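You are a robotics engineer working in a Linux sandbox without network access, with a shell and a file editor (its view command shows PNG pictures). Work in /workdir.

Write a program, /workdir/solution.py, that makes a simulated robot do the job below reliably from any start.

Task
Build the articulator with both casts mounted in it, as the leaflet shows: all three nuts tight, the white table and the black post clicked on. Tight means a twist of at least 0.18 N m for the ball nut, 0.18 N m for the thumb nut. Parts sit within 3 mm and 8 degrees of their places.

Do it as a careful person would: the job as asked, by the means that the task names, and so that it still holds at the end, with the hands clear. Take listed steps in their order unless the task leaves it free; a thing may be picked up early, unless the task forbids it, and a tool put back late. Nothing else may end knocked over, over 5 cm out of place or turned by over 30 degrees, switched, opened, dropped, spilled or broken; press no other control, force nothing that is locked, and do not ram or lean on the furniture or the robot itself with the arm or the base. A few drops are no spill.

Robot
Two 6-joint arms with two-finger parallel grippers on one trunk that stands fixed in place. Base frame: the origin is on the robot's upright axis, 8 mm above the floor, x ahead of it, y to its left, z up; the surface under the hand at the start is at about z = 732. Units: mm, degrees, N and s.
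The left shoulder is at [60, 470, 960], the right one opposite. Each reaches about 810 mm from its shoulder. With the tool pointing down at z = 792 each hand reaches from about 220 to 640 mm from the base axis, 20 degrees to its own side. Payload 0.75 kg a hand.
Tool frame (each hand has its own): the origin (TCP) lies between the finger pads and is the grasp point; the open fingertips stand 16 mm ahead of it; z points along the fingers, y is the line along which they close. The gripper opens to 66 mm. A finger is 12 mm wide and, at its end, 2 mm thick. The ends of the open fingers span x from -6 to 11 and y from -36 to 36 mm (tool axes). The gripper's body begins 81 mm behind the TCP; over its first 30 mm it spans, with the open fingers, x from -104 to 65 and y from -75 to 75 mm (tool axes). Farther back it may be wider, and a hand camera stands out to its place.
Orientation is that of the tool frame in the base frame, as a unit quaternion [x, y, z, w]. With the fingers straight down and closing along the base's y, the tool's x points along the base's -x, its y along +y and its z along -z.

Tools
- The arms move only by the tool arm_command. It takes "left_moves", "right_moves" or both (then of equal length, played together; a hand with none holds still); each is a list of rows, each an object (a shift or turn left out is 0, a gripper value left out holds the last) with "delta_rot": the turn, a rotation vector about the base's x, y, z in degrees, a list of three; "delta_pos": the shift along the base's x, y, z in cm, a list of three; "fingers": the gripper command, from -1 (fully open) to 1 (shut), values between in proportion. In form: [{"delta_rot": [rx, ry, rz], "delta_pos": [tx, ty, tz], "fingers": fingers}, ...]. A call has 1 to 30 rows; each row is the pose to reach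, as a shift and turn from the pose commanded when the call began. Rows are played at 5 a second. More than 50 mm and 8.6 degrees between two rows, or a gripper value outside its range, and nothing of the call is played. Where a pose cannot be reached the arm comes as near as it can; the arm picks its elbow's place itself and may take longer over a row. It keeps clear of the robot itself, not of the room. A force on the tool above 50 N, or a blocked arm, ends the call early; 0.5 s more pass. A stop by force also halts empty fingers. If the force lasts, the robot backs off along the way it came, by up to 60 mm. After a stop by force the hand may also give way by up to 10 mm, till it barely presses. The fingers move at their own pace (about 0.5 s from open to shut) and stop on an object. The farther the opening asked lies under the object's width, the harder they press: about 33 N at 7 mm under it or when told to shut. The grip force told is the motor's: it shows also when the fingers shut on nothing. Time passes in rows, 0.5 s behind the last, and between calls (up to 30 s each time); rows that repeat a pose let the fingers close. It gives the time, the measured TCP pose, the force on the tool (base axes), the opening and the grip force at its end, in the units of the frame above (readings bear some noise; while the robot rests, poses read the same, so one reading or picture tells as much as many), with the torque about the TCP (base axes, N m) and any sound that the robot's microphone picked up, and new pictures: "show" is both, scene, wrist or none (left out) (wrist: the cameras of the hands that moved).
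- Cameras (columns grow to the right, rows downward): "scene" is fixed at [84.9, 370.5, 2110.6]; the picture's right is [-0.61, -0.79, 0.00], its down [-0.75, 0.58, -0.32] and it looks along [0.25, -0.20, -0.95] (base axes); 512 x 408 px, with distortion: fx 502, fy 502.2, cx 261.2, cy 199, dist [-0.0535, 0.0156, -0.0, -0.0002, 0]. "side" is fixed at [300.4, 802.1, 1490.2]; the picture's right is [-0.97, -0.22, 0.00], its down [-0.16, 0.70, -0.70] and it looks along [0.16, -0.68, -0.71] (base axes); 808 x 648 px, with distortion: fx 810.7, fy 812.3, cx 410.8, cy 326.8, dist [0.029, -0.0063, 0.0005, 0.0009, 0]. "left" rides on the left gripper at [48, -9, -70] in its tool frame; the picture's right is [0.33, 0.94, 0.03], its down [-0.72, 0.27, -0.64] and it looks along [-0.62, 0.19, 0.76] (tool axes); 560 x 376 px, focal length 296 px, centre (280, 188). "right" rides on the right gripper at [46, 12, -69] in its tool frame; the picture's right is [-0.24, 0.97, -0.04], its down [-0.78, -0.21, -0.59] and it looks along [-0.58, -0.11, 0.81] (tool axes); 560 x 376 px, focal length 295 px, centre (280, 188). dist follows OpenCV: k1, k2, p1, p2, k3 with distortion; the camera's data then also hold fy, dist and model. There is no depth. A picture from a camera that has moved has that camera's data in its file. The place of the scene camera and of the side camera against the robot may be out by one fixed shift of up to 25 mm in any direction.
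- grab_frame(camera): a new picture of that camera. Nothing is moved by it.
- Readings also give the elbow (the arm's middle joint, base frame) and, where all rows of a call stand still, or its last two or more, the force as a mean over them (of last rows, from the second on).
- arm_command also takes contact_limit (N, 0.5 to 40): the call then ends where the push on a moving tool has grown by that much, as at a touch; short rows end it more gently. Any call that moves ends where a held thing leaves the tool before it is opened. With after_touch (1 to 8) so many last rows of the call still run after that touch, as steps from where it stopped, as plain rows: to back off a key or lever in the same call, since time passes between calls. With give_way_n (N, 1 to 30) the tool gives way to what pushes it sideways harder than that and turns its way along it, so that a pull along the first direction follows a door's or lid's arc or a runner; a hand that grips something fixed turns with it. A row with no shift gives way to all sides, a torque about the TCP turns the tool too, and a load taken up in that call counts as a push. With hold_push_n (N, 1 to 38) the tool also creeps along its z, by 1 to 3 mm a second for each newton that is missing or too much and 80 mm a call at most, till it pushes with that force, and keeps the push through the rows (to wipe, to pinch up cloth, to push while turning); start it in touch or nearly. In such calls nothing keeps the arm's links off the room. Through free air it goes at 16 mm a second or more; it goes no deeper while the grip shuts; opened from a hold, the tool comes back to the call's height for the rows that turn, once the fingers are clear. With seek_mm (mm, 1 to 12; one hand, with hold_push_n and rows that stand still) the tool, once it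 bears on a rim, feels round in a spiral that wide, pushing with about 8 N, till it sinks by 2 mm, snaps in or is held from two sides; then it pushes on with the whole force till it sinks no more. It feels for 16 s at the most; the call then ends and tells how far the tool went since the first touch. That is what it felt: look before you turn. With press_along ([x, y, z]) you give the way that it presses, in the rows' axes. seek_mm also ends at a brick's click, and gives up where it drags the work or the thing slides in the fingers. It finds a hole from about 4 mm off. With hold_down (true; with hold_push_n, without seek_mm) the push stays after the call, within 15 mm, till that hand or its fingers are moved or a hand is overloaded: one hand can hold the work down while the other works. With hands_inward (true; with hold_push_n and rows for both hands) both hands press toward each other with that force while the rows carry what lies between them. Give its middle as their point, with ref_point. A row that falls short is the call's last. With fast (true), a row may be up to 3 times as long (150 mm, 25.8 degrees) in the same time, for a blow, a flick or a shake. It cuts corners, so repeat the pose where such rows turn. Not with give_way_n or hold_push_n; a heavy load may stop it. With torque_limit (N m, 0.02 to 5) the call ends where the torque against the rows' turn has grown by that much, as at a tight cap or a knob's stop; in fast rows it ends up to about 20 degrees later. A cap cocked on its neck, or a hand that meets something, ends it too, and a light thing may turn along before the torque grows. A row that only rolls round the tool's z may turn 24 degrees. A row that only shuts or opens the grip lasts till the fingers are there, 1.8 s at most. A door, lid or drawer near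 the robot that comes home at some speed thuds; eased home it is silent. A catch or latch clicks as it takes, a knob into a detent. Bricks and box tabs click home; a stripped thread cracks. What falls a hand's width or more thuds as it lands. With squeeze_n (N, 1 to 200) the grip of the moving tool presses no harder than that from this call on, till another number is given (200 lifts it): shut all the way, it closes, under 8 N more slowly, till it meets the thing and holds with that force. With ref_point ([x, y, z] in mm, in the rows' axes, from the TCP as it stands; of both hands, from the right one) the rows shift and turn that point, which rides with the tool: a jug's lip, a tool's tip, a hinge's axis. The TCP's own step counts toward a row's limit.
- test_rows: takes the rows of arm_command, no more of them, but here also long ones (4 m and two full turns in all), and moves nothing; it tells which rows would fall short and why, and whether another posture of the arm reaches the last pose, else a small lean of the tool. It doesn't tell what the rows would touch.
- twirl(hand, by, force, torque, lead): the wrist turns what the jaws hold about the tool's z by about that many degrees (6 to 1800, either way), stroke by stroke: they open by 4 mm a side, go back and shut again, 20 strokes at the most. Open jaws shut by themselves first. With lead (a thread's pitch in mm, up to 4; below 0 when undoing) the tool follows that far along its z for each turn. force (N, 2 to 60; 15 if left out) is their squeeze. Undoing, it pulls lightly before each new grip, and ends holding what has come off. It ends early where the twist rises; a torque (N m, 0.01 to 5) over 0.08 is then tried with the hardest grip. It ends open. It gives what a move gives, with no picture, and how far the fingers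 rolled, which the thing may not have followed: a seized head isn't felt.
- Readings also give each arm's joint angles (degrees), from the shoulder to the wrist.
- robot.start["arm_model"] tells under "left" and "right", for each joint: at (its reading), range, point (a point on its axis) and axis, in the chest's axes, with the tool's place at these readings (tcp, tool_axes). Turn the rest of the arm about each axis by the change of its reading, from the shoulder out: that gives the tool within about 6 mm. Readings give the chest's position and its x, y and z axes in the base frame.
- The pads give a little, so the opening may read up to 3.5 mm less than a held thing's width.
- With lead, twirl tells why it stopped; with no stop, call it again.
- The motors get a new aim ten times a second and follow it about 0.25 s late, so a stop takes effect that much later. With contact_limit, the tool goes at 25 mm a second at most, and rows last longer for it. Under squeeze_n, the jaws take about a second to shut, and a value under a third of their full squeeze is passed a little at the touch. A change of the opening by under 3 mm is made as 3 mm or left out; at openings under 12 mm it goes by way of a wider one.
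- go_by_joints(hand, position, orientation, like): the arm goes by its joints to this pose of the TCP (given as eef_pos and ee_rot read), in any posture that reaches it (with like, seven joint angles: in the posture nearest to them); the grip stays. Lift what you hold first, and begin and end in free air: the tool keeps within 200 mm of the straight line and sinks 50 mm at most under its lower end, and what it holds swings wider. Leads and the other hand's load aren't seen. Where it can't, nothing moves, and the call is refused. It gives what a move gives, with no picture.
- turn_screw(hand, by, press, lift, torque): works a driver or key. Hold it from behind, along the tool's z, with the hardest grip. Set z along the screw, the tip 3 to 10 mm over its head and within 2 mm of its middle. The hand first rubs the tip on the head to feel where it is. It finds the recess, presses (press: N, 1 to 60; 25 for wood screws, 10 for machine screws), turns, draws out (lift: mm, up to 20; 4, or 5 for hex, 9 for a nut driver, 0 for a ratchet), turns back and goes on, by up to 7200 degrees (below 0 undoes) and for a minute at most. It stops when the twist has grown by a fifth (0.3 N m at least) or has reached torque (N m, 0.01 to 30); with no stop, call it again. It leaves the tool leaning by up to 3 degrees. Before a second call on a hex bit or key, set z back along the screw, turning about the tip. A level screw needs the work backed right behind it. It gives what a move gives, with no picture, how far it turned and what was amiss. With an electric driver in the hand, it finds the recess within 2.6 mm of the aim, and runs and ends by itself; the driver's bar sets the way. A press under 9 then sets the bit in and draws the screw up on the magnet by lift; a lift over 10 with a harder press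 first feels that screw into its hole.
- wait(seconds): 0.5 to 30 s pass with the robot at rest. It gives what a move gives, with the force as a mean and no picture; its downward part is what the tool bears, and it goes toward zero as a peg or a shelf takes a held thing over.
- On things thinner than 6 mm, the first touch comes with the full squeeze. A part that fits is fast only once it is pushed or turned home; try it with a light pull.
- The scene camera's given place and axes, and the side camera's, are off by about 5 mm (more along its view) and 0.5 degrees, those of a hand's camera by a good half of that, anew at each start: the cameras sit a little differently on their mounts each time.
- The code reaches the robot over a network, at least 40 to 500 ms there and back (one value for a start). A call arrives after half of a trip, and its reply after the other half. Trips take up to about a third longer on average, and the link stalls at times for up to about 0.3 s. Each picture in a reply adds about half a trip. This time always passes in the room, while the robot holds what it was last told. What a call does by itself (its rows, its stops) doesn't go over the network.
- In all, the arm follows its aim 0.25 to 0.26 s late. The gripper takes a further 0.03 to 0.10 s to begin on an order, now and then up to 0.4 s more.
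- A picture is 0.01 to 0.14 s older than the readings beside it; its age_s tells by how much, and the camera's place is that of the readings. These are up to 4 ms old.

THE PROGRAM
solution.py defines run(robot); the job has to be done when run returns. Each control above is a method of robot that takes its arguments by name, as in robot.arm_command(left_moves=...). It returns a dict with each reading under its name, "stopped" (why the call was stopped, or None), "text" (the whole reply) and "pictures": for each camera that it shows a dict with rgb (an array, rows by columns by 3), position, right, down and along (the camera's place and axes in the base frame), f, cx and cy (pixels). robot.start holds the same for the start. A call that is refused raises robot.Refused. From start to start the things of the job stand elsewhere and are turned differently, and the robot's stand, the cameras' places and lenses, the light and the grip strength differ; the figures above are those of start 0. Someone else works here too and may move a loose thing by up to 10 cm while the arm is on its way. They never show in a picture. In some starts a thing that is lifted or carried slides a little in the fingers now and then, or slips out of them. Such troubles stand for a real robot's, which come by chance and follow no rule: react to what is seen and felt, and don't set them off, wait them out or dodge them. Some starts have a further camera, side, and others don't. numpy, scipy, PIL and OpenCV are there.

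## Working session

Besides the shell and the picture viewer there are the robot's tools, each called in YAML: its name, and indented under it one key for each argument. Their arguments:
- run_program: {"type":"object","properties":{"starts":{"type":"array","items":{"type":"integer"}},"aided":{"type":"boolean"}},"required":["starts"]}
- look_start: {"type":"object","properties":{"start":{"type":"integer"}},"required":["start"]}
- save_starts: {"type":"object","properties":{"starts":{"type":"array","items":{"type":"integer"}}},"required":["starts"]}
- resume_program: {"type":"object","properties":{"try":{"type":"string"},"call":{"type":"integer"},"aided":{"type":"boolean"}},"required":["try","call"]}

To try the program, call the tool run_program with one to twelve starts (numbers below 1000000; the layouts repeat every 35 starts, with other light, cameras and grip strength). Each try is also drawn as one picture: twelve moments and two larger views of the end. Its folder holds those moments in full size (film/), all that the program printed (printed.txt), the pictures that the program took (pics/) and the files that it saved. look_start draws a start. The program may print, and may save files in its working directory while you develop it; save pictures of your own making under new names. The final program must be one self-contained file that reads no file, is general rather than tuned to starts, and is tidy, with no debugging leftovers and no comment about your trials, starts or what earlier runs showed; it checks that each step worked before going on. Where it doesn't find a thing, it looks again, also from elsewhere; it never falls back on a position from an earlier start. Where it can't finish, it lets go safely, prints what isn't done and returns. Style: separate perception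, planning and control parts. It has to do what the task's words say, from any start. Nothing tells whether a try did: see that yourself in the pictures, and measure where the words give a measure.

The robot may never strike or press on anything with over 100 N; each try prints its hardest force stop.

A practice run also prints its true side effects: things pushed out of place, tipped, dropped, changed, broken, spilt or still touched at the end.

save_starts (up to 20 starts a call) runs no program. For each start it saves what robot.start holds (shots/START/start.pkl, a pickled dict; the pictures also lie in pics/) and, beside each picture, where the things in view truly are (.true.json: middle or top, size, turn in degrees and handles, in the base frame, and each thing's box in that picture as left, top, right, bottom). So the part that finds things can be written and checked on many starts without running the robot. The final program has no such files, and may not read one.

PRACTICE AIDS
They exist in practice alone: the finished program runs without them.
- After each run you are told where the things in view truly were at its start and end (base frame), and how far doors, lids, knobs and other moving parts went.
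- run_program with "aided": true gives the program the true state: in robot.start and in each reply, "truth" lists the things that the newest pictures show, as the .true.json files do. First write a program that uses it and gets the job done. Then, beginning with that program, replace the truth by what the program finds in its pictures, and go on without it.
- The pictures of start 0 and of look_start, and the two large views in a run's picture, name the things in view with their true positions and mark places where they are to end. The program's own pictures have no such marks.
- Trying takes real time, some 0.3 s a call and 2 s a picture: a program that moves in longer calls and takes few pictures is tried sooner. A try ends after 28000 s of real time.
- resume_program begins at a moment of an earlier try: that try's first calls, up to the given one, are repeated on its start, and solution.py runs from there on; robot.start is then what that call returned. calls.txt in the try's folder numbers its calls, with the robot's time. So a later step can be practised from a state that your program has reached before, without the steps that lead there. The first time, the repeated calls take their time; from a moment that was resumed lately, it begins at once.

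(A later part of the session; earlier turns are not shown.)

```bash
cd /workdir && cat src/6_find.py | sed -n 1,250p
```

```text
WORK_AREA = np.array([[170.0, -600.0], [790.0, 570.0]])
RACK_HEIGHT = 15.5
RACKED = {WAX: (2.0, 0.5), CROSS_BAR: (2.0, 0.5), ARM: (3.0, 3.0)}  # with the doubt of their height and tilt on a rack


def level_grid(area, step):
    return np.stack(np.meshgrid(*[np.arange(*ends, step) for ends in area.T], [0.0], indexing="ij"), axis=-1)[:, :, 0]


def resting(shape, rotation, spot, scale):
    """The place of a shape that is turned so and rests with its middle over a spot."""
    turned = scale * shape.corners @ rotation.T
    return pose(rotation, spot - (*(scale * rotation @ shape.centre)[:2], turned[:, 2].min() * (rotation[2, 2] < 0.99)))


class Finder:
    """Finds parts whose place is not known: colours propose places, and edges confirm one of them."""

    def __init__(self, world):
        self.world, self.bench = world, None

    def open_pixels(self, shot):
        """Where in a shot neither a finger nor a known part shows, nor what lies beside the bench once that is mapped."""
        world, hand = self.world, self.world.recall(shot)
        back = invert(hand.camera.place())
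        mask = cv2.dilate(sum(shot.view.silhouette(*screen[:2]) for screen in hand.finger_screens()), np.ones((9, 9)))
        for part in world.parts:
            if part.kind is not STAND:
                mask |= shot.view.silhouette(part.shape, back @ world.sized(part.place()))
        if self.bench:
            mask |= 1 - self.bench.outline_in(shot.view, back)
        return np.float32(cv2.dilate(mask, np.ones((5, 5))) == 0)

    def tint_map(self, shots, tints, points, expected=0.5):
        """How much more than expected points (bench axes) show these tints in the shots; 0 where they are unseen."""
        votes, weights = 0.0, 0.3
        for shot in shots:
            hand = self.world.recall(shot)
            seen = cv2.transform(np.float32(points), (invert(hand.camera.place()) @ self.world.bench.place())[:3])
            pixels = shot.view.project(seen)
            tint, shown = cv2.split(shot.view.read(cv2.merge([shot.view.tint(tints, hand.bench_colour),
                                                              self.open_pixels(shot)]), pixels))
            shown = shown * shot.view.contains(pixels) * (seen[..., 2] > 20) / (0.5 + (seen[..., 2] / 500) ** 2)
            votes, weights = votes + shown * (tint - expected), weights + shown
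        return np.float32(votes / weights)

    def learn_bench_colour(self, shots):
        for side, hand in self.world.hands.items():
            points = carry(self.world.bench.place(), level_grid(np.array([[300, -500], [600, 500]]), 10.0))
            samples = []
            for shot in (shot for shot in shots if shot.side == side):
                pixels = shot.view.project(carry(invert(self.world.recall(shot).camera.place()), points))
                shown = shot.view.contains(pixels) & (shot.view.read(self.open_pixels(shot), pixels) > 0.9)
                samples.append(shot.view.read(shot.view.image, pixels)[shown])
            hand.bench_colour = np.median(colour_of(np.vstack(samples)), axis=0)

    def support(self, points):
        """The height of the stand's plate at the points that lie over it, else 0."""
        stand = self.world.part(STAND)
        if not stand.parent:
            return np.zeros(points.shape[:-1])
        corner = stand.shape.solids[0].corners.max(0)
        return corner[2] * np.all(np.abs(carry(invert(stand.local), points)[..., :2]) < corner[:2], axis=-1)

    def propose(self, kind, shots, area, posture, height):
        """The likeliest places (bench axes) for a part in this posture, in groups that differ by yaw alone."""
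        patch, tints = kind.look(posture)
        scale, step = self.world.scale, np.clip(patch.radius / 12, 1.5, 4.0)
        rest = self.world.sized(resting(kind.shape, posture, np.zeros(3), scale))
        solids = [carry(rest, solid.corners) for solid in patch.solids]
        widest = max(solids, key=lambda corners: np.ptp(corners[:, 0]) * np.ptp(corners[:, 1]))
        spots = level_grid(area, step)
        spots[..., 2] = self.support(spots) if height is None else height
        tints = self.tint_map(shots, tints, spots + UP * (widest[:, 2].max() - 0.3 * np.ptp(widest[:, 2])))
        half = int(scale * patch.radius / step) + 5
        yaws = np.arange(0, max(kind.period, 1) if abs(posture[2, 2]) > 0.99 else 360, 10 if kind.shape.radius > 60 else 15)
        scores = []
        for yaw in yaws:
            inside = np.zeros((2 * half + 1,) * 2, np.float32)
            for corners in solids:
                outline = np.int32(8 * ((corners @ rot_z(yaw).T)[:, 1::-1] / step + half))
                cv2.fillConvexPoly(inside, cv2.convexHull(outline), 1, shift=3)
            around = cv2.dilate(inside, cv2.getStructuringElement(cv2.MORPH_ELLIPSE, (7, 7))) - inside
            scores.append(cv2.filter2D(tints, -1, inside / inside.sum() - around / around.sum(), borderType=cv2.BORDER_CONSTANT))
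        best, groups = np.max(scores, axis=0), []
        while len(groups) < 4 and best.max() > 0.12:
            cell = np.unravel_index(best.argmax(), best.shape)
            groups.append([resting(kind.shape, rot_z(yaw) @ posture, spots[cell], scale)
                           for yaw, score in zip(yaws, scores) if score[cell] > best[cell] - 0.1])
            best[(np.linalg.norm(spots - spots[cell], axis=-1) < 0.4 * kind.shape.radius) | (best < 0.5 * best[cell])] = 0
        return groups

    def choose(self, part, guesses, shots, enough=0.25, odds=lambda: 1.0):
        """Believes that one of the guesses which the shots bear out best, if they bear out any.

        A guess is a place in the bench's axes, and by how much its height and its tilt may be off."""
        world, belief = self.world, self.world.belief
        before, riders = belief.snapshot(), [rider for rider in world.riders(part) if rider.kind.period]
        best = enough, before
        for place, (rise, tilt) in guesses:
            level = pose(place[:3, :3].T, world.scale * part.shape.centre * (1, 1, place[2, 2] < 0.99))
            size = 1.5 + part.shape.radius / 40
            belief.restart(part, world.bench, place, spread((size, size, 0.05 + rise), (tilt, tilt, max(tilt, 5.0))), level)
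            evidence = sum(world.see(shot, part, 0.15 if riders else 0.4, 0.15) + sum(world.see(shot, rider) for rider in riders)
                           for shot in sorted(shots, key=lambda shot: -self.outlook(shot, part))) / (1 + tilt / 60)
            if evidence > best[0] and evidence * odds() > best[0]:
                best = evidence * odds(), belief.snapshot()
            belief.restore(before)
        belief.restore(best[1])
        return best[0] * (best[1] is not before)

    def outlook(self, shot, part):
        """The share of a part's corners that lie in a shot, clear of the fingers."""
        hand = self.world.hands[shot.side]
        corners = carry(invert(forward(shot.side, shot.joints + hand.arm.errors[:6]) @ hand.camera.local) @ part.place(),
                        part.shape.corners[::4])
        return np.mean(shot.view.contains(shot.view.project(corners), 10) & ~hidden(corners, hand.finger_screens()))

    def find(self, part, shots):
        """Looks all over the bench for a part that lies as the kit is laid out."""
        kind, batches = part.kind, [shots] if self.world.parts else [[shot] for shot in shots]
        places = [place for batch in batches
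                  for group in self.propose(kind, batch, WORK_AREA, rot_y(90 * (kind is POST)),
                                            RACK_HEIGHT if kind in RACKED else None)[:4 if batch is shots else 1]
                  for place in group]
        self.choose(part, product(places, [RACKED.get(kind, (0, 0))]), shots)

    def find_pin(self, shots):
        """Looks for the pin at both ends of its stand, which also settles which way round that stands."""
        pin, stand = self.world.part(PIN), self.world.part(STAND)
        holder, turned = shift(*stand.shape.solids[1].centre[:2], 8.4), stand.local @ pose(rot_z(180))
        self.choose(pin, product([stand.local @ holder, turned @ holder], [(1.0, 1.0)]), shots, -1.0)
        if pin.known and np.linalg.norm((pin.local - turned @ holder)[:3, 3]) < 30:
            self.world.belief.restart(stand, self.world.bench, turned, spread(1.0, 1.0))

    def find_kit(self, shots):
        for part in self.world.kit:
            if not part.known and part.kind is not PIN:
                self.find(part, shots)
            elif not part.known and self.world.part(STAND).known:
                self.find_pin(shots)

    def find_frame(self, shots, area):
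        """Looks for the frame, also by way of the uppermost part on it that is not round."""
        frame = self.world.part(FRAME)
        places = sum(self.propose(FRAME, shots, area, np.eye(3), 0.0), [])
        riders = sorted((rider for rider in self.world.riders(frame) if rider.kind.period), key=lambda rider: rider.local[2, 3])
        for top in riders[-1:]:
            back = invert(pose(rot_z(heading(top.local[:3, 0])), top.local[:3, 3]))
            tops = sum(self.propose(top.kind, shots, area, np.eye(3), top.local[2, 3])[:2], [])
            places += [place @ twin @ back for place in tops for twin in twins(top.kind)]
        return self.choose(frame, product(places, [(0, 0)]), shots)

    def suspects(self, kind, shots, area):
        """Points over the bench where something unknown of a part's size and colours shows, the likeliest first."""
        heights = np.array([6.0, 14, 24, 36, 50, 68, 88, 110, 135])
        spots, blur = level_grid(area, 3.0) + heights[:, None, None, None] * UP, 0.12 * kind.shape.girth
        layers = np.split(self.tint_map(shots, kind.any_look[1], np.vstack(spots), 0.05), len(heights))
        scores = np.array([cv2.GaussianBlur(layer, (0, 0), blur) - cv2.GaussianBlur(layer, (0, 0), 3 * blur) for layer in layers])
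        scores, found = scores * (1 - spots[..., 2] / 400), []
        while len(found) < 3 and scores.max() > 0.04:
            found.append(spots[np.unravel_index(scores.argmax(), scores.shape)])
            scores[np.linalg.norm((spots - found[-1])[..., :2], axis=-1) < 20 + kind.shape.radius] = 0
        if kind in (COLUMN, PIN):  # while they stand, only their tops show well
            found[1:1] = [carry(group[0], kind.shape.centre) for group in self.propose(kind, shots, area, np.eye(3), None)[:2]]
        return found

    def postures(self, kind, count, slant):
        """Random postures in which a part lies on a face of its hull, or slants off one."""
        random, hull = self.world.random, ConvexHull(kind.shape.corners)
        a, b, c = np.moveaxis(hull.points[hull.simplices], 1, 0)
        areas = np.linalg.norm(np.cross(b - a, c - a), axis=1)
        ups = -hull.equations[random.choice(len(areas), count, p=areas / areas.sum()), :3]
        ups[::8] = UP
        ups = unit(ups + slant * random.normal(size=ups.shape))
        if kind in (COLUMN, CROSS_BAR, WAX):  # alike at top and bottom
            ups[:, 2] = np.abs(ups[:, 2])
        aheads = unit(np.cross(random.normal(size=ups.shape), ups))
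        return np.stack([aheads, np.cross(ups, aheads), ups], axis=1)

    def coverage(self, shot, kind, spot, rotations, centres):
        """How much more of a part's colours there is inside its silhouette than around it, for each rotation at its centres."""
        hand, view, (shape, tints) = self.world.recall(shot), shot.view, kind.any_look
        back = invert(hand.camera.place()) @ self.world.bench.place()
        cell = min(shape.radius / 14, shape.girth / 7)
        half, middle, zoom = int(1.3 * shape.radius / cell) + 3, view.project(carry(back, spot)), carry(back, spot)[2] / view.focal / cell
        tint = cv2.GaussianBlur((view.tint(tints, hand.bench_colour) - 0.3) * self.open_pixels(shot), (0, 0), 0.4 / zoom)
        tint = cv2.warpAffine(tint, np.column_stack([zoom * np.eye(2), 2 * half - zoom * middle]), (4 * half, 4 * half))
        scores = []
        for rotation, points in zip(rotations, centres):
            inside = np.zeros((2 * half + 1,) * 2, np.float32)
            for solid in shape.solids:
                corners = carry(back, spot + self.world.scale * (solid.corners - shape.centre) @ rotation.T)
                cv2.fillConvexPoly(inside, cv2.convexHull(np.int32(8 * (zoom * (view.project(corners) - middle) + half))), 1, shift=3)
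            around = cv2.dilate(inside, disc(2)) - inside
            matches = cv2.filter2D(tint, -1, inside / inside.sum() - around / around.sum(), borderType=cv2.BORDER_CONSTANT)
            scores.append(view.read(matches, zoom * (view.project(carry(back, points[None])) - middle) + 2 * half)[0])
        return np.array(scores)

    def tumbles(self, kind, shots, spot, flat):
        """The best guesses at a part near a spot (bench axes), flat on the bench or else leaning on something."""
        shape, scale = kind.shape, self.world.scale
        rotations = self.postures(kind, (1200 if kind.period else 600) // (1 + flat), 0.0 if flat else 0.35)
        reach = 8 + 0.9 * shape.radius - 0.4 * shape.girth
        grid = level_grid(spot[:2] + [[-reach], [reach]], shape.girth / 8).reshape(-1, 3)
        lowest = np.array([carry(resting(shape, turn, np.zeros(3), scale), scale * shape.centre)[2:] for turn in rotations])
        heights = lowest + self.support(spot) if flat else np.maximum(lowest, spot[2] - 20) + (0, 7, 15, 24)
        centres = np.float32(grid + heights[..., None, None] * UP).reshape(len(rotations), -1, 3)
        scores = sum(self.coverage(shot, kind, spot, rotations, centres) for shot in shots)
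        best, guesses = scores.max(axis=1), []
        while len(guesses) < 16 and best.max() > max(0.0, 0.5 * scores.max()):
            rotation, centre = rotations[best.argmax()], centres[best.argmax(), scores[best.argmax()].argmax()]
            guesses.append((pose(rotation, centre - scale * rotation @ shape.centre), (0.7, 0.7) if flat else (4.0, 9.0)))
            best[np.sum(rotations * rotation, axis=1)[:, 0 if kind.period else 2:].min(axis=1) > 0.94] = 0
        return guesses

    def gleam(self, shot, part):
        """How much brighter than its body the upper arm is where its hinge caps should show."""
        hand = self.world.recall(shot)
        place = self.world.sized(invert(hand.camera.place()) @ part.place())
        points = carry(place, np.vstack([HINGE_CAPS, HINGE_CAPS * (0.65, 1, 0.9)]))
        pixels = shot.view.project(points)
        shown = (shot.view.contains(pixels) & ~hidden(points, hand.finger_screens())).reshape(2, -1).all(axis=0)
        caps, body = colour_of(shot.view.read(shot.view.image, pixels.reshape(2, -1, 2)))[..., 0]
        return (caps - body)[shown].sum()

    def plausibility(self, part, shots):
        """A factor that drops if a part is not upright, sinks into the bench, or leaves edges within it unexplained."""
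        world, unexplained = self.world, []
        for shot in shots:
            hand = world.recall(shot)
            place = invert(hand.camera.place()) @ part.place()
            edges = np.linalg.norm(shot.view.grain, axis=2) ** 2 * shot.view.silhouette(part.shape, world.sized(place))
            drawn = np.zeros(edges.shape, np.uint8)
            drawn[tuple(np.rint(Contour(shot.view, part.shape, place, world.scale).pixels).astype(int).T[::-1])] = 1
            unexplained.append(edges[cv2.dilate(drawn, disc(4)) == 0].sum() / (edges.sum() + 1))
        if part.kind is ARM and upright(part.local) and sum(self.gleam(shot, part) for shot in shots) < 0:
            return 0.3
        sunk = -carry(world.sized(part.local), part.shape.corners)[:, 2].min()
        return (1 - 0.7 * np.median(unexplained)) * np.interp(sunk, (2, 6), (1, 0.6)) * (1 if part.local[2, 2] > 0.98 else 0.92)

    def find_tumbled(self, part, shots, spot):
        """Looks for a part in any posture, in close shots of a spot."""
        guesses = self.tumbles(part.kind, shots, spot, True) + self.tumbles(part.kind, shots, spot, False)
        area = spot[:2] + np.multiply([[-1], [1]], max(45, part.shape.radius))
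        for height in (None, RACK_HEIGHT) if part.kind in RACKED else (None,):
            groups = self.propose(part.kind, shots, area, np.eye(3), height)
            guesses += [(place, (2.0, 0.7)) for group in groups[:2] for place in group[:6]]
```

```bash
cd /workdir && cat dev/bar2.py; cat dev/hx.py
```

```text
import sys; sys.path.insert(0,'/workdir/dev')
from dv import *
np.set_printoptions(precision=2)
D=[]
for fn in sorted(glob.glob('/workdir/runs/0[34][70]_*/w*_9.pkl')+glob.glob('/workdir/runs/03[45]_*/w*_9.pkl')):
    try: W,raw,idx,T=pickle.load(open(fn,'rb'))
    except Exception: continue
    p=W.kit[idx]; t=[t for t in T if t['name']=='cross bar']; F=W.kit[0]
    if p.kind is not CROSS_BAR or not t or t[0].get('tilt',0)>0: continue
    tag=fn.split('runs/')[1].split('/')[0]
    if p.parent is F: P=F.place()@shift(*W.scale*np.array([0,54.4,80.3])); k='F'
    elif p.parent is W.bench and 12<p.local[2,3]<20: P=pose(rot_z(heading(p.local[:3,0])),(*p.local[:2,3],W.bench_height+15.5)); k='R'
    else: continue
    if sum(d[0]==tag and d[1]==k for d in D)>=2 or np.linalg.norm(P[:3,3]-p.place()[:3,3])>6: continue
    sh=mk(raw); h=W.recall(sh); D.append((tag,k,sh.view,invert(h.camera.place())@P,W.scale,W.screens(h,p)))
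def shape(half=64.8,width=10.65,rim=8.7,bevel=0.75,height=9.5,corner=7.9,hole_x=53.4,sink=5.2,bore=4.15,depth=1.2,wo=0.6,wf=0.15,ws=2.0,wb=3.0):
    face=oblong(half-bevel,bevel-width,width-bevel,height,corner-bevel)
    return Shape([Solid(oblong(half,-width,width,FOOT,corner),oblong(half,-width,width,rim,corner),face,outline=wo),Mark(face,wf)]+[m for x in(-hole_x,hole_x) for m in (Mark(ring(sink,height,x),ws),Mark(ring(bore,height,x),wb,depth=depth))])
def ev(S,v=False):
    R=[]
    for tag,k,view,P,sc,scr in D:
        f=fit_shape(view,S,P,np.diag(spread(1.5,1.5)**2),sc,scr,np.random.default_rng(0)); e=invert(P)@f.place
        R.append((k=='F',e[2,3],angle_between(e[:3,2],UP),f.quality))
    R=np.array(R); return ' '.join(f'{n} z {r[:,1].mean():.2f}±{r[:,1].std():.2f} tilt {r[:,2].mean():.1f} q {r[:,3].mean():.3f} min {r[:,3].min():.2f}' for n,r in (('R',R[R[:,0]==0]),('F',R[R[:,0]==1])))
print(len(D),ev(CROSS_BAR.shape))
for kw in eval(sys.argv[1]): print(kw,ev(shape(**kw)))
"""dev harness: logging, pickling, resume"""
import sol,pickle,copyreg,time,os,traceback,glob
from sol import *
from PIL import Image
np.set_printoptions(precision=1,suppress=True,linewidth=250)
KIND={'articulator frame':FRAME,'upper arm':ARM,'cross bar':CROSS_BAR,'black mounting plate':BLACK_PLATE,'red mounting plate':RED_PLATE,'wax bite':WAX,'yellow mounted cast':YELLOW_CAST,'blue mounted cast':BLUE_CAST,'pin table':TABLE,'thumb nut':THUMB_NUT,'ball nut':BALL_NUT,'column':COLUMN,'prop post':POST,'incisal pin':PIN}
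def kind_of(n): return next(k for k in KIT if k.name==n)
def shape_of(n): return kind_of(n).shape
sol.kind_of=kind_of; sol.shape_of=shape_of; kind_of.__module__=shape_of.__module__='sol'
copyreg.pickle(Kind,lambda k:(kind_of,(k.name,))); copyreg.pickle(Shape,lambda s:(shape_of,(next(k.name for k in KIT if k.shape is s),)))
class S: n=0; job=None; depth=0; pic=0; truth=[]; shots=[]
def log(*a): print(f'{S.n:4d}'+' '*S.depth,*a,file=open('log.txt','a'))
def f(v): return '('+' '.join(f'{x:.1f}' for x in v)+')'
def extra(r):
    t=r['text'].split('chest axes')[-1].strip().split('\n')[1:]
    return ' | '.join(l for l in t if l.strip() and not l.startswith(('stopped','stops so far')) and 'mean force' not in l and '.png' not in l and not l.startswith(('pictures','truth')))[:300]
class Rob:
    def __init__(s,r): s.r=r; s.start=r.start; s.Refused=r.Refused
    def arm_command(s,**kw):
        r=s.r.arm_command(**kw); S.n+=1
        if r.get('pictures') and 'truth' in r: S.truth=r['truth']
        e=extra(r)
        if r['stopped'] or e: log('!!',r['stopped'] or '',e)
        return r
def state(p):
    W=S.job.world; F=W.part(FRAME); P=p.place(); c=carry(W.sized(P),p.shape.centre)
    o=f'bel {f(c)} y{heading(P[:3,0]):.0f} t{angle_between(P[:3,2],UP):.1f}'
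    T=[t for t in S.truth if KIND.get(t['name']) is p.kind]
    if T:
        t=min(T,key=lambda t:np.linalg.norm(t['centre']-c)); o+=f" | true-bel {f(t['centre']-c)} y{t['yaw']:.0f} t{t.get('tilt',0):.0f}"
        tf=[t for t in S.truth if KIND.get(t['name']) is FRAME]
        if tf and p.parent is F:
            tf=tf[0]; o+=' inframe '+f((rot_z(tf['yaw']).T@(np.array(t['centre'])-tf['centre'])+(0,0,tf['size'][2]/2-t['size'][2]/2))/W.scale+(F.shape.centre-p.shape.centre)*(1,1,0))
    if p.parent is F: o+=' loc '+f(p.local[:3,3]/W.scale)
    return o
def overlay(arm,parts,tag):
    W=S.job.world; sh=arm.shot(); im=cv2.resize((255*(arm.reply['pictures'][arm.side]['rgb']/255.)**.7).astype(np.uint8),None,fx=2,fy=2,interpolation=cv2.INTER_CUBIC)
    for p in parts:
        c=Contour(sh.view,p.shape,W.belief.relation(arm.hand.camera,p)[0],W.scale,W.screens(arm.hand,p))
        for u in np.round(c.pixels*2+.5).astype(int): im[u[1]:u[1]+2,u[0]:u[0]+2]=(255,0,255)
    Image.fromarray(im).save(f'o{S.n:04d}_{tag}.jpg',quality=88)
def wrap_(cls,name,after=None,before=None,indent=False):
    fn=getattr(cls,name)
    def g(self,*a,**k):
        if before: before(self,*a,**k)
        S.depth+=indent
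        try: r=fn(self,*a,**k)
        except Trouble as e:
            if not hasattr(e,'told'): e.told=1; log('TROUBLE',e)
            raise
        finally: S.depth-=indent
        if after: after(self,r,*a,**k)
        return r
    setattr(cls,name,g)
def dump(tag):
    j=S.job; A=j.worker.arms.values(); r=next(iter(A)).robot
    for a in A: a.robot=None
    pickle.dump(j,open(f's{S.n}.pkl','wb'))
    for a in A: a.robot=r
    log('DUMP',tag,'t',max(a.reply['time_s'] for a in A),'real',round(time.time()-S.t0))
def ft(a): return f"F{f(a.reply[a.side+'_ft_force'])} T{a.reply[a.side+'_torque'][2]} w{a.opening} tip{f(carry(a.tool,FINGERTIP))}"
def tool(T): return f'lean {np.degrees(np.arctan2(-T[2,0],-T[2,2])):.0f} tilt {np.degrees(np.arcsin(T[2,1])):.0f}'
def install():
    for n in ('search','put_down','hover','insert','push_home','touch','screw','recover','let_go','tighten','tour','poke'):
        if hasattr(Worker,n): wrap_(Worker,n,before=lambda s,*a,n=n,**k:log(n),indent=True)
    wrap_(Worker,'pick',before=lambda s,a,p,g:log('pick',a.side,p.kind.name,tool(p.place()@g.tool),'q',a.hand.joints_for(p.place()@g.tool).round()),indent=True)
    wrap_(Worker,'look',lambda s,r,a,p,*_,**k:(log(f'look {p.kind.name} {r:.2f}',state(p)),overlay(a,[p]+s.world.riders(p)+[q for q in [s.world.load(a.side)] if q and p is s.frame],p.kind.name.split()[0])))
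    def law(s,r,a,*_,**k):
        p=s.world.load(a.side); log('work',r,state(s.frame),*(['\n'+' '*(9+S.depth),state(p)] if p else [])); overlay(a,[s.frame]+[q for q in s.world.parts if q is p or q.parent is s.frame],'work')
    def rec(W,sh,p):
        a=S.job.worker.arms[sh.side]; pickle.dump((W,(a.side,a.reply['pictures'][a.side],a.joints,a.ways,a.opening),W.kit.index(p),S.truth),open(f'w{S.n:04d}_{W.kit.index(p)}.pkl','wb'))
    wrap_(World,'watch',before=rec)
    def fa(F,p,shots,area): pickle.dump((F,p,[(s.side,s.view.raw,s.joints,s.ways,s.opening) for s in shots],area,S.truth),open(f'f{S.n:04d}.pkl','wb'))
    wrap_(Finder,'suspects',lambda F,r,*_:log('suspects',*map(f,r)),fa); wrap_(Finder,'find_frame',lambda F,r,*_:log('found',r,state(S.job.frame)),lambda F,s,a:fa(F,None,s,a))
    wrap_(Finder,'find_tumbled',lambda F,r,p,*_:log('found',round(r,2),state(p)),fa); wrap_(View,'__init__',lambda v,r,p:setattr(v,'raw',p))
    wrap_(Arm,'wiggle',lambda a,r,p:log('wiggled',ft(a)),lambda a,p:log('wiggle',ft(a)))
    wrap_(Worker,'lower',lambda s,r,a,pl,*_,**k:log('lower',r,f(s.world.load(a.side).place()[:3,3]-pl()[:3,3]),tool(a.tool),ft(a)))
    wrap_(Worker,'close_on',lambda s,r,a,p,g:log('shut',round(g.width,1),ft(a)))
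    wrap_(Arm,'settle',lambda a,r,g,p,*_,**k:log('settle',f(a.miss(g,p))))
    wrap_(Arm,'press',lambda a,r,F,*_,**k:log('press',a.side,F,ft(a)))
    wrap_(Arm,'spin',lambda a,r,*_,**k:log('spin',r,round(a.joints[5]),ft(a)))
    wrap_(Arm,'play',lambda a,r,*_,**k:print(S.n,int(a.side=='left'),int(r),*np.round([*a.aim,*a.joints,*a.reply[a.side+'_ft_force'],*a.reply[a.side+'_torque'],a.burden,a.reply['time_s']],2),file=open('aims.txt','a')))
    wrap_(Arm,'start_afresh',before=lambda a:log('ASTRAY',a.side,a.aim-a.slack_aim(),a.joints.round())); wrap_(Arm,'tug',lambda a,r:log('tug',r,ft(a)))
    wrap_(Arm,'lift',lambda a,r,*_:log('burden',round(a.burden,1),ft(a) if a.pace<.3 else ''))
    wrap_(Job,'advance',before=lambda j:dump('== '+j.steps_left[0].kind.name))
    wrap_(Arm,'shot',lambda a,r:S.shots.append((a.side,a.reply['pictures'][a.side],a.joints,a.ways,a.opening)) if not S.job.worker.planner else 0)
    def sv(s,r): pickle.dump((S.start,S.shots),open('survey.pkl','wb')); S.shots=[]; __import__('ctypes').CDLL(None).malloc_trim(0); log('scale',round(s.world.scale,3),'bench',round(s.world.bench_height,1),*[a.hand.arm.errors[:6] for a in s.arms.values()])
    wrap_(Worker,'survey',sv)
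def inject(chance,seed,kinds=None):
    """opens the fingers part way through a flight with a load"""
    rng=np.random.default_rng(seed); fly=Worker.fly; done=set()
    def g(w,a,goal,*r,**k):
        p=w.world.load(a.side)
        if p and p not in done and p is not w.frame and (kinds is None or p.kind in kinds):
            done.add(p)
            if rng.uniform()<chance:
                w.park(a.partner); path=w.planner.flight(a.side,a.tool,goal); aims=[q+a.lead(q,np.zeros(6)) for q in path]
                rows=[x for pr in zip([a.aim,*aims],aims) for x in a.rows_between(*pr,a.pace)]; n=min(len(rows),int(rng.integers(3,11))); rows=(rows+rows[-1:]*2)[:n+2]; o=forward(a.side,a.aim)
                mv=[dict(delta_pos=((t[:3,3]-o[:3,3])/10).tolist(),delta_rot=np.degrees(to_twist(pose(t[:3,:3]@o[:3,:3].T))[3:]).tolist(),**({'fingers':-1} if i>=n-1 else {})) for i,t in enumerate(forward(a.side,q) for q in rows)]
                rp=a.robot.arm_command(**{a.side+'_moves':mv}); a.take_reply(rp); a.aim=a.slack_aim() if rp['stopped'] else rows[-1]; a.grip(0)
                log('INJECTED',p.kind.name,f(p.place()[:3,3])); raise Trouble('injected drop of '+p.kind.name)
        return fly(w,a,goal,*r,**k)
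    Worker.fly=g
def main(robot,steps=99):
    S.t0=time.time(); install(); R=Rob(robot); S.start=robot.start; init=Job.__init__
    def make(j,r):
        S.job=j
        if robot.start['time_s']>1:
            fn=open('/workdir/dev/resume.txt').read().strip(); S.n=int(os.path.basename(fn)[1:-4]); vars(j).update(vars(pickle.load(open(fn,'rb'))))
            for a in j.worker.arms.values(): a.robot=r
        else: init(j,r)
    Job.__init__=make
    def stop(j,p,st):
        if len(j.mounted)>=steps or os.path.exists('/workdir/STOP'): raise KeyboardInterrupt
    wrap_(Job,'mount',before=stop)
    try: sol.run(R); log('END',len(S.job.mounted),'real',round(time.time()-S.t0))
    except KeyboardInterrupt: dump('stop')
    except Exception: log('CRASH',traceback.format_exc()[-1200:]); print('CRASH')
    if S.shots: pickle.dump((S.start,S.shots),open('survey.pkl','wb'))
```

```bash
cd /workdir && sed -n 250,334p src/6_find.py; cat src/4_belief.py | sed -n 1,127p; cat dev/stub.py; cat build.sh; cat lg
```

```text
            guesses += [(place, (2.0, 0.7)) for group in groups[:2] for place in group[:6]]
        return self.choose(part, guesses, shots, 0.15, lambda: self.plausibility(part, shots))


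def disc(radius):
    return cv2.getStructuringElement(cv2.MORPH_ELLIPSE, (2 * radius + 1,) * 2)


class BenchMap:
    """Where the bench is bare, and what stands on it or near it besides the parts."""

    STEP = 2.5
    ROBOT = [block(212, 900, 700, 855, -25), *[drum(95, 855, 1010, x, y, 12) for x, y, _ in SHOULDER.values()]]

    def __init__(self, finder, shots):
        self.world = finder.world
        self.spots = level_grid(WORK_AREA, self.STEP)
        bare = np.uint8(finder.tint_map(shots, ("bench", "shade"), self.spots) > 0.02)
        racks = np.uint8(finder.tint_map(shots, ("teal",), self.spots + 10 * UP) > 0.02)
        paper = finder.tint_map(shots, ("white", "steel", "floor"), self.spots)
        perched = [part for part in self.world.parts if part.kind in RACKED]
        standing = self.footprints({part: part.place() for part in self.world.parts if part not in perched})
        covered = self.footprints({part: part.place() for part in perched})
        racks = cv2.morphologyEx(racks & ~cv2.dilate(standing, disc(3)), cv2.MORPH_OPEN, disc(1))
        racks = cv2.morphologyEx(racks | covered, cv2.MORPH_CLOSE, disc(3))
        known = cv2.dilate(standing | racks, disc(4))
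        leaflets = self.find_leaflet(bare | known, np.where(known, -0.5, paper))
        self.solids = self.ROBOT + leaflets
        self.bare = cv2.morphologyEx(bare | cv2.dilate(standing, disc(2)), cv2.MORPH_CLOSE, disc(4)) & ~racks
        self.ground = cv2.erode(cv2.morphologyEx(self.bare | racks, cv2.MORPH_CLOSE, disc(20)), disc(2))
        tall = (1 - cv2.morphologyEx(self.bare | racks, cv2.MORPH_CLOSE, disc(6))) * (self.spots[..., 0] > 520)
        for leaflet in leaflets:
            tall &= ~cv2.dilate(self.draw([leaflet.corners]), disc(4))
        tall = np.minimum(15 * tall + 2 * self.STEP * cv2.distanceTransform(tall, cv2.DIST_L2, 3), 160)
        self.heights = np.maximum(np.float32(RACK_HEIGHT * racks), tall)
        self.broad_heights = cv2.dilate(self.heights, disc(7))

    def find_leaflet(self, bare, paper):
        """The wedge under the leaflet, which leans back from a long straight edge of paper on the bench."""
        foot = self.spots[2:-2][(paper[4:] > 0.05) & (bare[:-4] > 0)]
        foot = foot[(np.abs(foot[:, 0] - 620) < 140) & (np.abs(foot[:, 1]) < 380)]
        bins = np.arange(300.0, 900.0, 2.0)
        votes = [(counts.max(), yaw, bins[counts.argmax()] + 1) for yaw in np.arange(-30, 30, 0.5)
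                 for counts in [np.convolve(np.histogram(foot @ rot_z(yaw)[:, 0], bins)[0], np.ones(3), "same")]]
        count, yaw, distance = max(votes)
        if count < 40:
            return []
        points = self.spots @ rot_z(yaw)
        strip = np.abs(points[..., 0] - distance - 9) < 6
        order = np.argsort(points[strip][:, 1])
        along, total = points[strip][order, 1], np.cumsum(1 - 2.0 * bare[strip][order] * (paper[strip][order] < 0.05))
        middle = np.searchsorted(along, np.median([y for x, y, _ in foot @ rot_z(yaw) if abs(x - distance) < 4]))
        ends = along[total[:middle + 1].argmin()], along[middle + total[middle:].argmax()]
        corners = [(distance + back, y, z) for y in ends for back, z in ((0, 0), (150, 0), (150, 275))]
        return [Solid(carry(self.world.bench.place() @ pose(rot_z(yaw)), np.array(corners)))]

    def cells(self, points):
        return (points[..., 1::-1] - WORK_AREA[0, ::-1]) / self.STEP

    def read(self, layer, points):
        column, row = np.moveaxis(np.clip(np.rint(self.cells(points)), 0, np.array(layer.shape[::-1]) - 1).astype(int), -1, 0)
        return layer[row, column]

    def draw(self, bodies):
        mask = np.zeros(self.spots.shape[:2], np.uint8)
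        for corners in bodies:
            cv2.fillConvexPoly(mask, cv2.convexHull(np.int32(8 * self.cells(corners))), 1, shift=3)
        return mask

    def outline_in(self, view, back):
        """The pixels of a view that show the bench or what lies on it. `back` is the base's place in the camera's axes."""
        square = np.array([(x, y, 0.0) for x in (300, 500) for y in (-100, 100)])
        seen = carry(back @ self.world.bench.place(), square)
        pixels = view.focal * seen[:, :2] / seen[:, 2:] + view.centre
        mask = cv2.warpPerspective(self.ground, cv2.findHomography(self.cells(square), pixels)[0], tuple(view.size))
        return mask & ~view.silhouette(self, back)

    def footprints(self, layout):
        return self.draw(carry(self.world.sized(place), solid.corners)
                         for part, place in layout.items() for solid in part.shape.solids)

    def room(self, layout):
        """For each spot, how far the bare bench reaches around it."""
        free = cv2.copyMakeBorder((self.bare & ~self.footprints(layout))[1:-1, 1:-1], 1, 1, 1, 1, cv2.BORDER_CONSTANT)
        return self.STEP * cv2.distanceTransform(free, cv2.DIST_L2, 5)

class Belief:
    """A Kalman filter over the kit's size and a tree of frames: arms, cameras, bench and parts."""

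    def __init__(self):
        self.scale = 1.0
        self.covariance = np.array([[0.025 ** 2]])
        self.links = []

    def enrol(self, link, deviations):
        first = len(self.covariance)
        self.covariance = block_diag(self.covariance, np.diag(np.square(deviations)))
        self.links.append(link)
        return slice(first, len(self.covariance))

    def snapshot(self):
        return self.scale, self.covariance.copy(), [dict(vars(link)) for link in self.links]

    def restore(self, snapshot):
        self.scale, self.covariance = snapshot[0], snapshot[1].copy()
        for link, state in zip(self.links, snapshot[2]):
            vars(link).update(state)

    def loosen(self, link, deviations, about=np.eye(4)):
        """Allows for a frame having moved, along and about the axes of a place in it."""
        ways = adjoint(about) * deviations
        self.covariance[link.span, link.span] += ways @ ways.T

    def restart(self, link, parent, local, deviations, about=np.eye(4)):
        link.parent, link.local = parent, local
        self.covariance[link.span] = 0
        self.covariance[:, link.span] = 0
        self.loosen(link, deviations, about)

    def fade(self, link, memory, deviations):
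        """Lets a small error that changes with the posture keep only a share of its value."""
        link.local = from_twist(memory * to_twist(link.local))
        self.covariance[link.span] *= memory
        self.covariance[:, link.span] *= memory
        self.loosen(link, deviations * np.sqrt(1 - memory ** 2))

    def relation(self, base, link):
        """The place of one frame in another, and how its twist depends on the unknowns."""
        slopes = np.zeros((6, len(self.covariance)))
        place = link.place(slopes, 1)
        return invert(base.place(slopes, -1)) @ place, adjoint(invert(place)) @ slopes

    def appearance(self, camera, link):
        """Like relation, for a picture, in which a bigger part looks like a nearer one."""
        place, slopes = self.relation(camera, link)
        slopes[:3, 0] = -place[:3, 3] @ place[:3, :3]
        return place, slopes

    def doubt(self, slopes):
        return slopes @ self.covariance @ slopes.T

    def hand_over(self, link, parent):
        """From now on the frame moves with another parent."""
        link.local, slopes = self.relation(parent, link)
        link.parent = parent
        change = np.eye(len(self.covariance))
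        change[link.span] = slopes
        self.covariance = change @ self.covariance @ change.T

    def correct(self, slopes, information, pull):
        """Takes in a measurement, given as its information matrix and that matrix times its residual."""
        shared = self.covariance @ slopes.T
        gain = shared @ np.linalg.inv(np.eye(len(slopes)) + information @ slopes @ shared)
        self.covariance = self.covariance - gain @ information @ shared.T
        self.covariance = (self.covariance + self.covariance.T) / 2
        change = gain @ pull
        self.scale *= 1 + change[0]
        for link in self.links:
            link.nudge(change[link.span])

    def assume(self, base, link, place, deviations, about=np.eye(4)):
        """Takes in that a frame lies near a place in another."""
        believed, slopes = self.relation(base, link)
        information = np.diag(1 / np.square(deviations))
        self.correct(adjoint(invert(about)) @ slopes, information, information @ to_twist(invert(believed @ about) @ place @ about))


class Link:
    """A frame with an uncertain place in its parent's."""

    def __init__(self, belief, parent, local, deviations):
        self.parent, self.local = parent, local
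        self.span = belief.enrol(self, deviations)

    def place(self, slopes=None, sign=1):
        """The place in the base frame. Adds to `slopes` how it moves with the unknowns."""
        place = self.local if self.parent is None else self.parent.place(slopes, sign) @ self.local
        if slopes is not None:
            slopes[:, self.span] += sign * adjoint(place)
        return place

    def nudge(self, change):
        self.local = self.local @ from_twist(change)


class ArmLink:
    """A tool frame behind joints that read wrong by an offset, and by some play in the way they last turned."""

    OFFSET = (0.5, 0.5, 0.5, 2.0, 2.0, 2.3)
    PLAY = (0.05, 0.05, 0.05, 0.12, 0.12, 0.12)

    def __init__(self, belief, side):
        self.side = side
        self.stand = Link(belief, None, pose(None, SHOULDER[side]), spread(1.0, 0.15))
        self.joints, self.ways, self.errors = np.zeros(6), np.zeros(6), np.zeros(12)
        self.span = belief.enrol(self, self.OFFSET + self.PLAY)

    @property
    def misreading(self):
        return self.errors[:6] + self.errors[6:] * self.ways

    def place(self, slopes=None, sign=1):
        stand = self.stand.place(slopes, sign) @ pose(None, -SHOULDER[self.side])
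        place, points, axes = chain(self.side, self.joints + self.misreading)
        if slopes is not None:
            screws = np.radians(np.hstack([np.cross(points, axes), axes]).T)
            slopes[:, self.span] += sign * np.hstack([screws, screws * self.ways])
        return stand @ place

    def nudge(self, change):
        self.errors = self.errors + change

import sys; sys.path.insert(0,'/workdir/dev')
import hx
def run(robot):
    hx.Job.ATTEMPTS=4
    hx.main(robot)
#!/bin/bash
cd /workdir && cat src/[0-9]*.py > dev/sol.py && python -c "import ast;ast.parse(open('dev/sol.py').read())"
#!/bin/bash
# lg RUN_START from to [grep -v pattern]
d=$(ls -d /workdir/runs/*$1 | tail -1)
awk -v a=${2:-0} -v b=${3:-9999} '/^ *[0-9]+ /{n=$1} n>=a&&n<=b' $d/log.txt | grep -v "${4:-zzzz}" | sed 's/  */ /g; s/true-bel/d/; s/-0\.0/0/g; s/\.0\([ )]\)/\1/g' | cut -c1-${W:-170}
```

```bash
cd /workdir && cat dev/nut2.py; OPENBLAS_NUM_THREADS=1 python dev/nut2.py 03 040 | cut -c1-170 | tail -70
```

```text
import re,glob,sys,numpy as np
v=lambda s:np.array(s.split(),float)
R=[]
for d in sorted(sum([glob.glob(f'/workdir/runs/{p}*') for p in sys.argv[1:]],[])):
    try: L=open(d+'/log.txt').read().split('\n'); A={int(r[0]):r for r in np.loadtxt(d+'/aims.txt')}
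    except Exception: continue
    step=None; ins=False
    for i,l in enumerate(L):
        m=re.search(r'DUMP == (.*) t ',l)
        if m: step=m[1]; ins=False
        if not step or 'nut' not in step: continue
        if re.search(r'\d +screw',l): ins=True; st=None
        m=re.search(r'look (.*?) (\S+) bel.*true-bel \((.*?)\) y\S+ t(\S+)',l)
        if m:
            if m[1]=='frame': df=v(m[3])
            else: dn=v(m[3]); tl=m[4]
        m=re.search(r'(\d+) +settle \((.*)\)',l)
        if m: st=v(m[2]); sn=int(m[1])
        m=re.search(r'(\d+) +lower \w+ \((.*?)\).*F\((.*?)\).*tip\((.*)\)',l)
        if m and ins:
            ins=False
            try: off=v(m[2])+dn-df
            except NameError: continue
            s=next((re.search(r'spin (\w+) (\S+) .* T(\S+) .*tip\((.*)\)',x) for x in L[i:i+4] if ' spin ' in x),None)
            bad=any('come off' in x or 'caught' in x for x in L[i:i+26])
            if s: R.append((step[0],np.hypot(*off[:2]),f"{step[0]} {d.split('start')[1]:>3} q3 {A[int(m[1])][11]:3.0f} settle {np.hypot(*st[:2]) if st is not None else -1:.1f} miss {np.hypot(*v(m[2])[:2]):.1f} true {np.hypot(*off[:2]):.1f} z {off[2]:4.1f} belz {v(m[2])[2]:4.1f} end {v(m[2])[2]+v(s[4])[2]-v(m[4])[2]:4.1f} F {v(m[3])[2]:4.1f} | {s[1][0]} dz {v(s[4])[2]-v(m[4])[2]:4.1f} T {s[3]} t{tl}"+' BAD'*bad))
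R.sort()
for r in R:
    if 1 or 'BAD' in r[2]: print(r[2])
print(len(R),np.percentile([r[1] for r in R],[25,50,75]))
b 139 q3  67 settle 0.7 miss 0.9 true 0.0 z -0.5 belz -0.2 end -1.4 F 11.3 | T dz -1.2 T 0.06 t1
b 133 q3  80 settle 0.5 miss 0.4 true 0.1 z -1.1 belz  0.4 end  0.1 F 10.9 | T dz -0.3 T 0.05 t1
b 130 q3  86 settle 0.3 miss 0.7 true 0.2 z -1.7 belz -0.4 end -1.1 F 13.0 | T dz -0.7 T 0.07 t1
b 131 q3  67 settle 0.9 miss 0.8 true 0.2 z -2.1 belz -0.6 end -1.0 F 14.1 | F dz -0.4 T -0.09 t0
b 111 q3  84 settle 0.3 miss 0.8 true 0.3 z -1.6 belz -0.4 end -0.2 F 11.3 | F dz  0.2 T -0.11 t1
b 128 q3  48 settle 0.3 miss 0.4 true 0.4 z -0.9 belz -1.2 end -1.9 F  9.5 | T dz -0.7 T 0.06 t0
b 132 q3  92 settle 0.4 miss 0.3 true 0.5 z -2.9 belz -1.6 end -1.5 F  4.1 | T dz  0.1 T 0.11 t0
b 136 q3  85 settle 0.0 miss 0.6 true 0.6 z -2.2 belz -0.9 end -2.8 F 10.0 | T dz -1.9 T 0.08 t1
b 138 q3  46 settle 0.1 miss 0.1 true 0.7 z -0.2 belz  0.1 end -1.5 F  8.5 | T dz -1.6 T 0.03 t1 BAD
b 128 q3  57 settle 0.4 miss 0.8 true 0.7 z  0.6 belz  0.6 end  2.3 F  4.9 | T dz  1.7 T 0.04 t6 BAD
b 128 q3  64 settle 0.4 miss 0.3 true 0.8 z -1.1 belz -0.7 end -1.7 F 11.7 | T dz -1.0 T 0.06 t0
b 132 q3  76 settle 0.4 miss 0.9 true 0.9 z -2.1 belz -0.9 end -2.8 F  3.7 | T dz -1.9 T 0.04 t0
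b 111 q3 103 settle 0.4 miss 1.0 true 0.9 z -1.4 belz -0.4 end -0.6 F  7.5 | T dz -0.2 T 0.08 t0
b 133 q3  69 settle 0.4 miss 0.8 true 0.9 z  1.0 belz  2.7 end  3.3 F  7.8 | T dz  0.6 T 0.06 t1 BAD
b 131 q3  48 settle 0.7 miss 0.9 true 1.0 z -2.1 belz -0.4 end -0.3 F 10.8 | F dz  0.1 T -0.05 t0
b 132 q3  92 settle 0.5 miss 0.6 true 1.0 z -2.4 belz -1.4 end -2.5 F  3.9 | T dz -1.1 T 0.1 t1
b 130 q3  56 settle 2.1 miss 1.2 true 1.0 z -1.4 belz -0.6 end -0.3 F  1.7 | F dz  0.3 T -0.02 t1
b 131 q3  55 settle 0.3 miss 0.5 true 1.3 z -2.1 belz -0.9 end -2.7 F 10.7 | T dz -1.8 T 0.1 t0
b 139 q3  91 settle 0.4 miss 0.8 true 1.3 z -0.2 belz  0.2 end -1.5 F  7.6 | T dz -1.7 T 0.1 t0
b 138 q3  92 settle 0.4 miss 0.4 true 1.4 z -0.3 belz  0.5 end -0.9 F  9.2 | T dz -1.4 T 0.08 t1
b 136 q3  95 settle 0.9 miss 0.7 true 1.4 z -0.6 belz  0.8 end -1.8 F  8.5 | F dz -2.6 T -0.01 t0
b 134 q3  98 settle 0.3 miss 0.8 true 1.7 z -2.1 belz -1.1 end -1.2 F 11.3 | T dz -0.1 T 0.12 t0
b 131 q3  88 settle 0.4 miss 1.1 true 1.7 z -1.5 belz -0.4 end -2.3 F  6.3 | T dz -1.9 T 0.11 t0
b 132 q3  75 settle 0.4 miss 2.5 true 2.0 z  0.7 belz  1.4 end -1.1 F  3.8 | T dz -2.5 T 0.04 t0
b 134 q3  71 settle 0.5 miss 0.2 true 2.3 z -1.9 belz -0.8 end -1.7 F  5.1 | T dz -0.9 T 0.07 t0
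b 137 q3  93 settle 0.4 miss 2.2 true 2.7 z  1.1 belz  1.8 end  1.7 F 13.6 | F dz -0.1 T -0.01 t1 BAD
t 131 q3  47 settle 0.9 miss 1.4 true 0.2 z  0.0 belz  0.3 end  3.2 F  2.3 | T dz  2.9 T 0.05 t1 BAD
t 111 q3  81 settle 0.5 miss 1.0 true 0.3 z -2.1 belz -1.8 end -2.3 F  4.4 | T dz -0.5 T 0.04 t0
t 130 q3  81 settle 0.4 miss 0.7 true 0.5 z -1.3 belz -1.2 end -1.9 F  3.8 | T dz -0.7 T 0.04 t0
t 139 q3  64 settle 0.2 miss 0.1 true 0.6 z -3.1 belz -2.9 end -3.8 F  3.5 | T dz -0.9 T 0.06 t0
t 136 q3  72 settle 0.4 miss 0.2 true 0.6 z -2.4 belz -2.4 end -4.3 F  1.1 | T dz -1.9 T 0.04 t0
t 132 q3  71 settle 0.4 miss 0.3 true 0.7 z -0.8 belz -1.0 end -2.3 F  4.9 | T dz -1.3 T 0.05 t0
t 131 q3  57 settle 0.1 miss 0.3 true 1.1 z -2.1 belz -1.8 end -2.7 F  8.1 | T dz -0.9 T 0.07 t0
t 134 q3  62 settle 0.2 miss 0.7 true 1.7 z -1.0 belz -0.8 end -1.6 F  7.3 | T dz -0.8 T 0.09 t1
34 [0.50247549 0.85146426 1.32917802]
```

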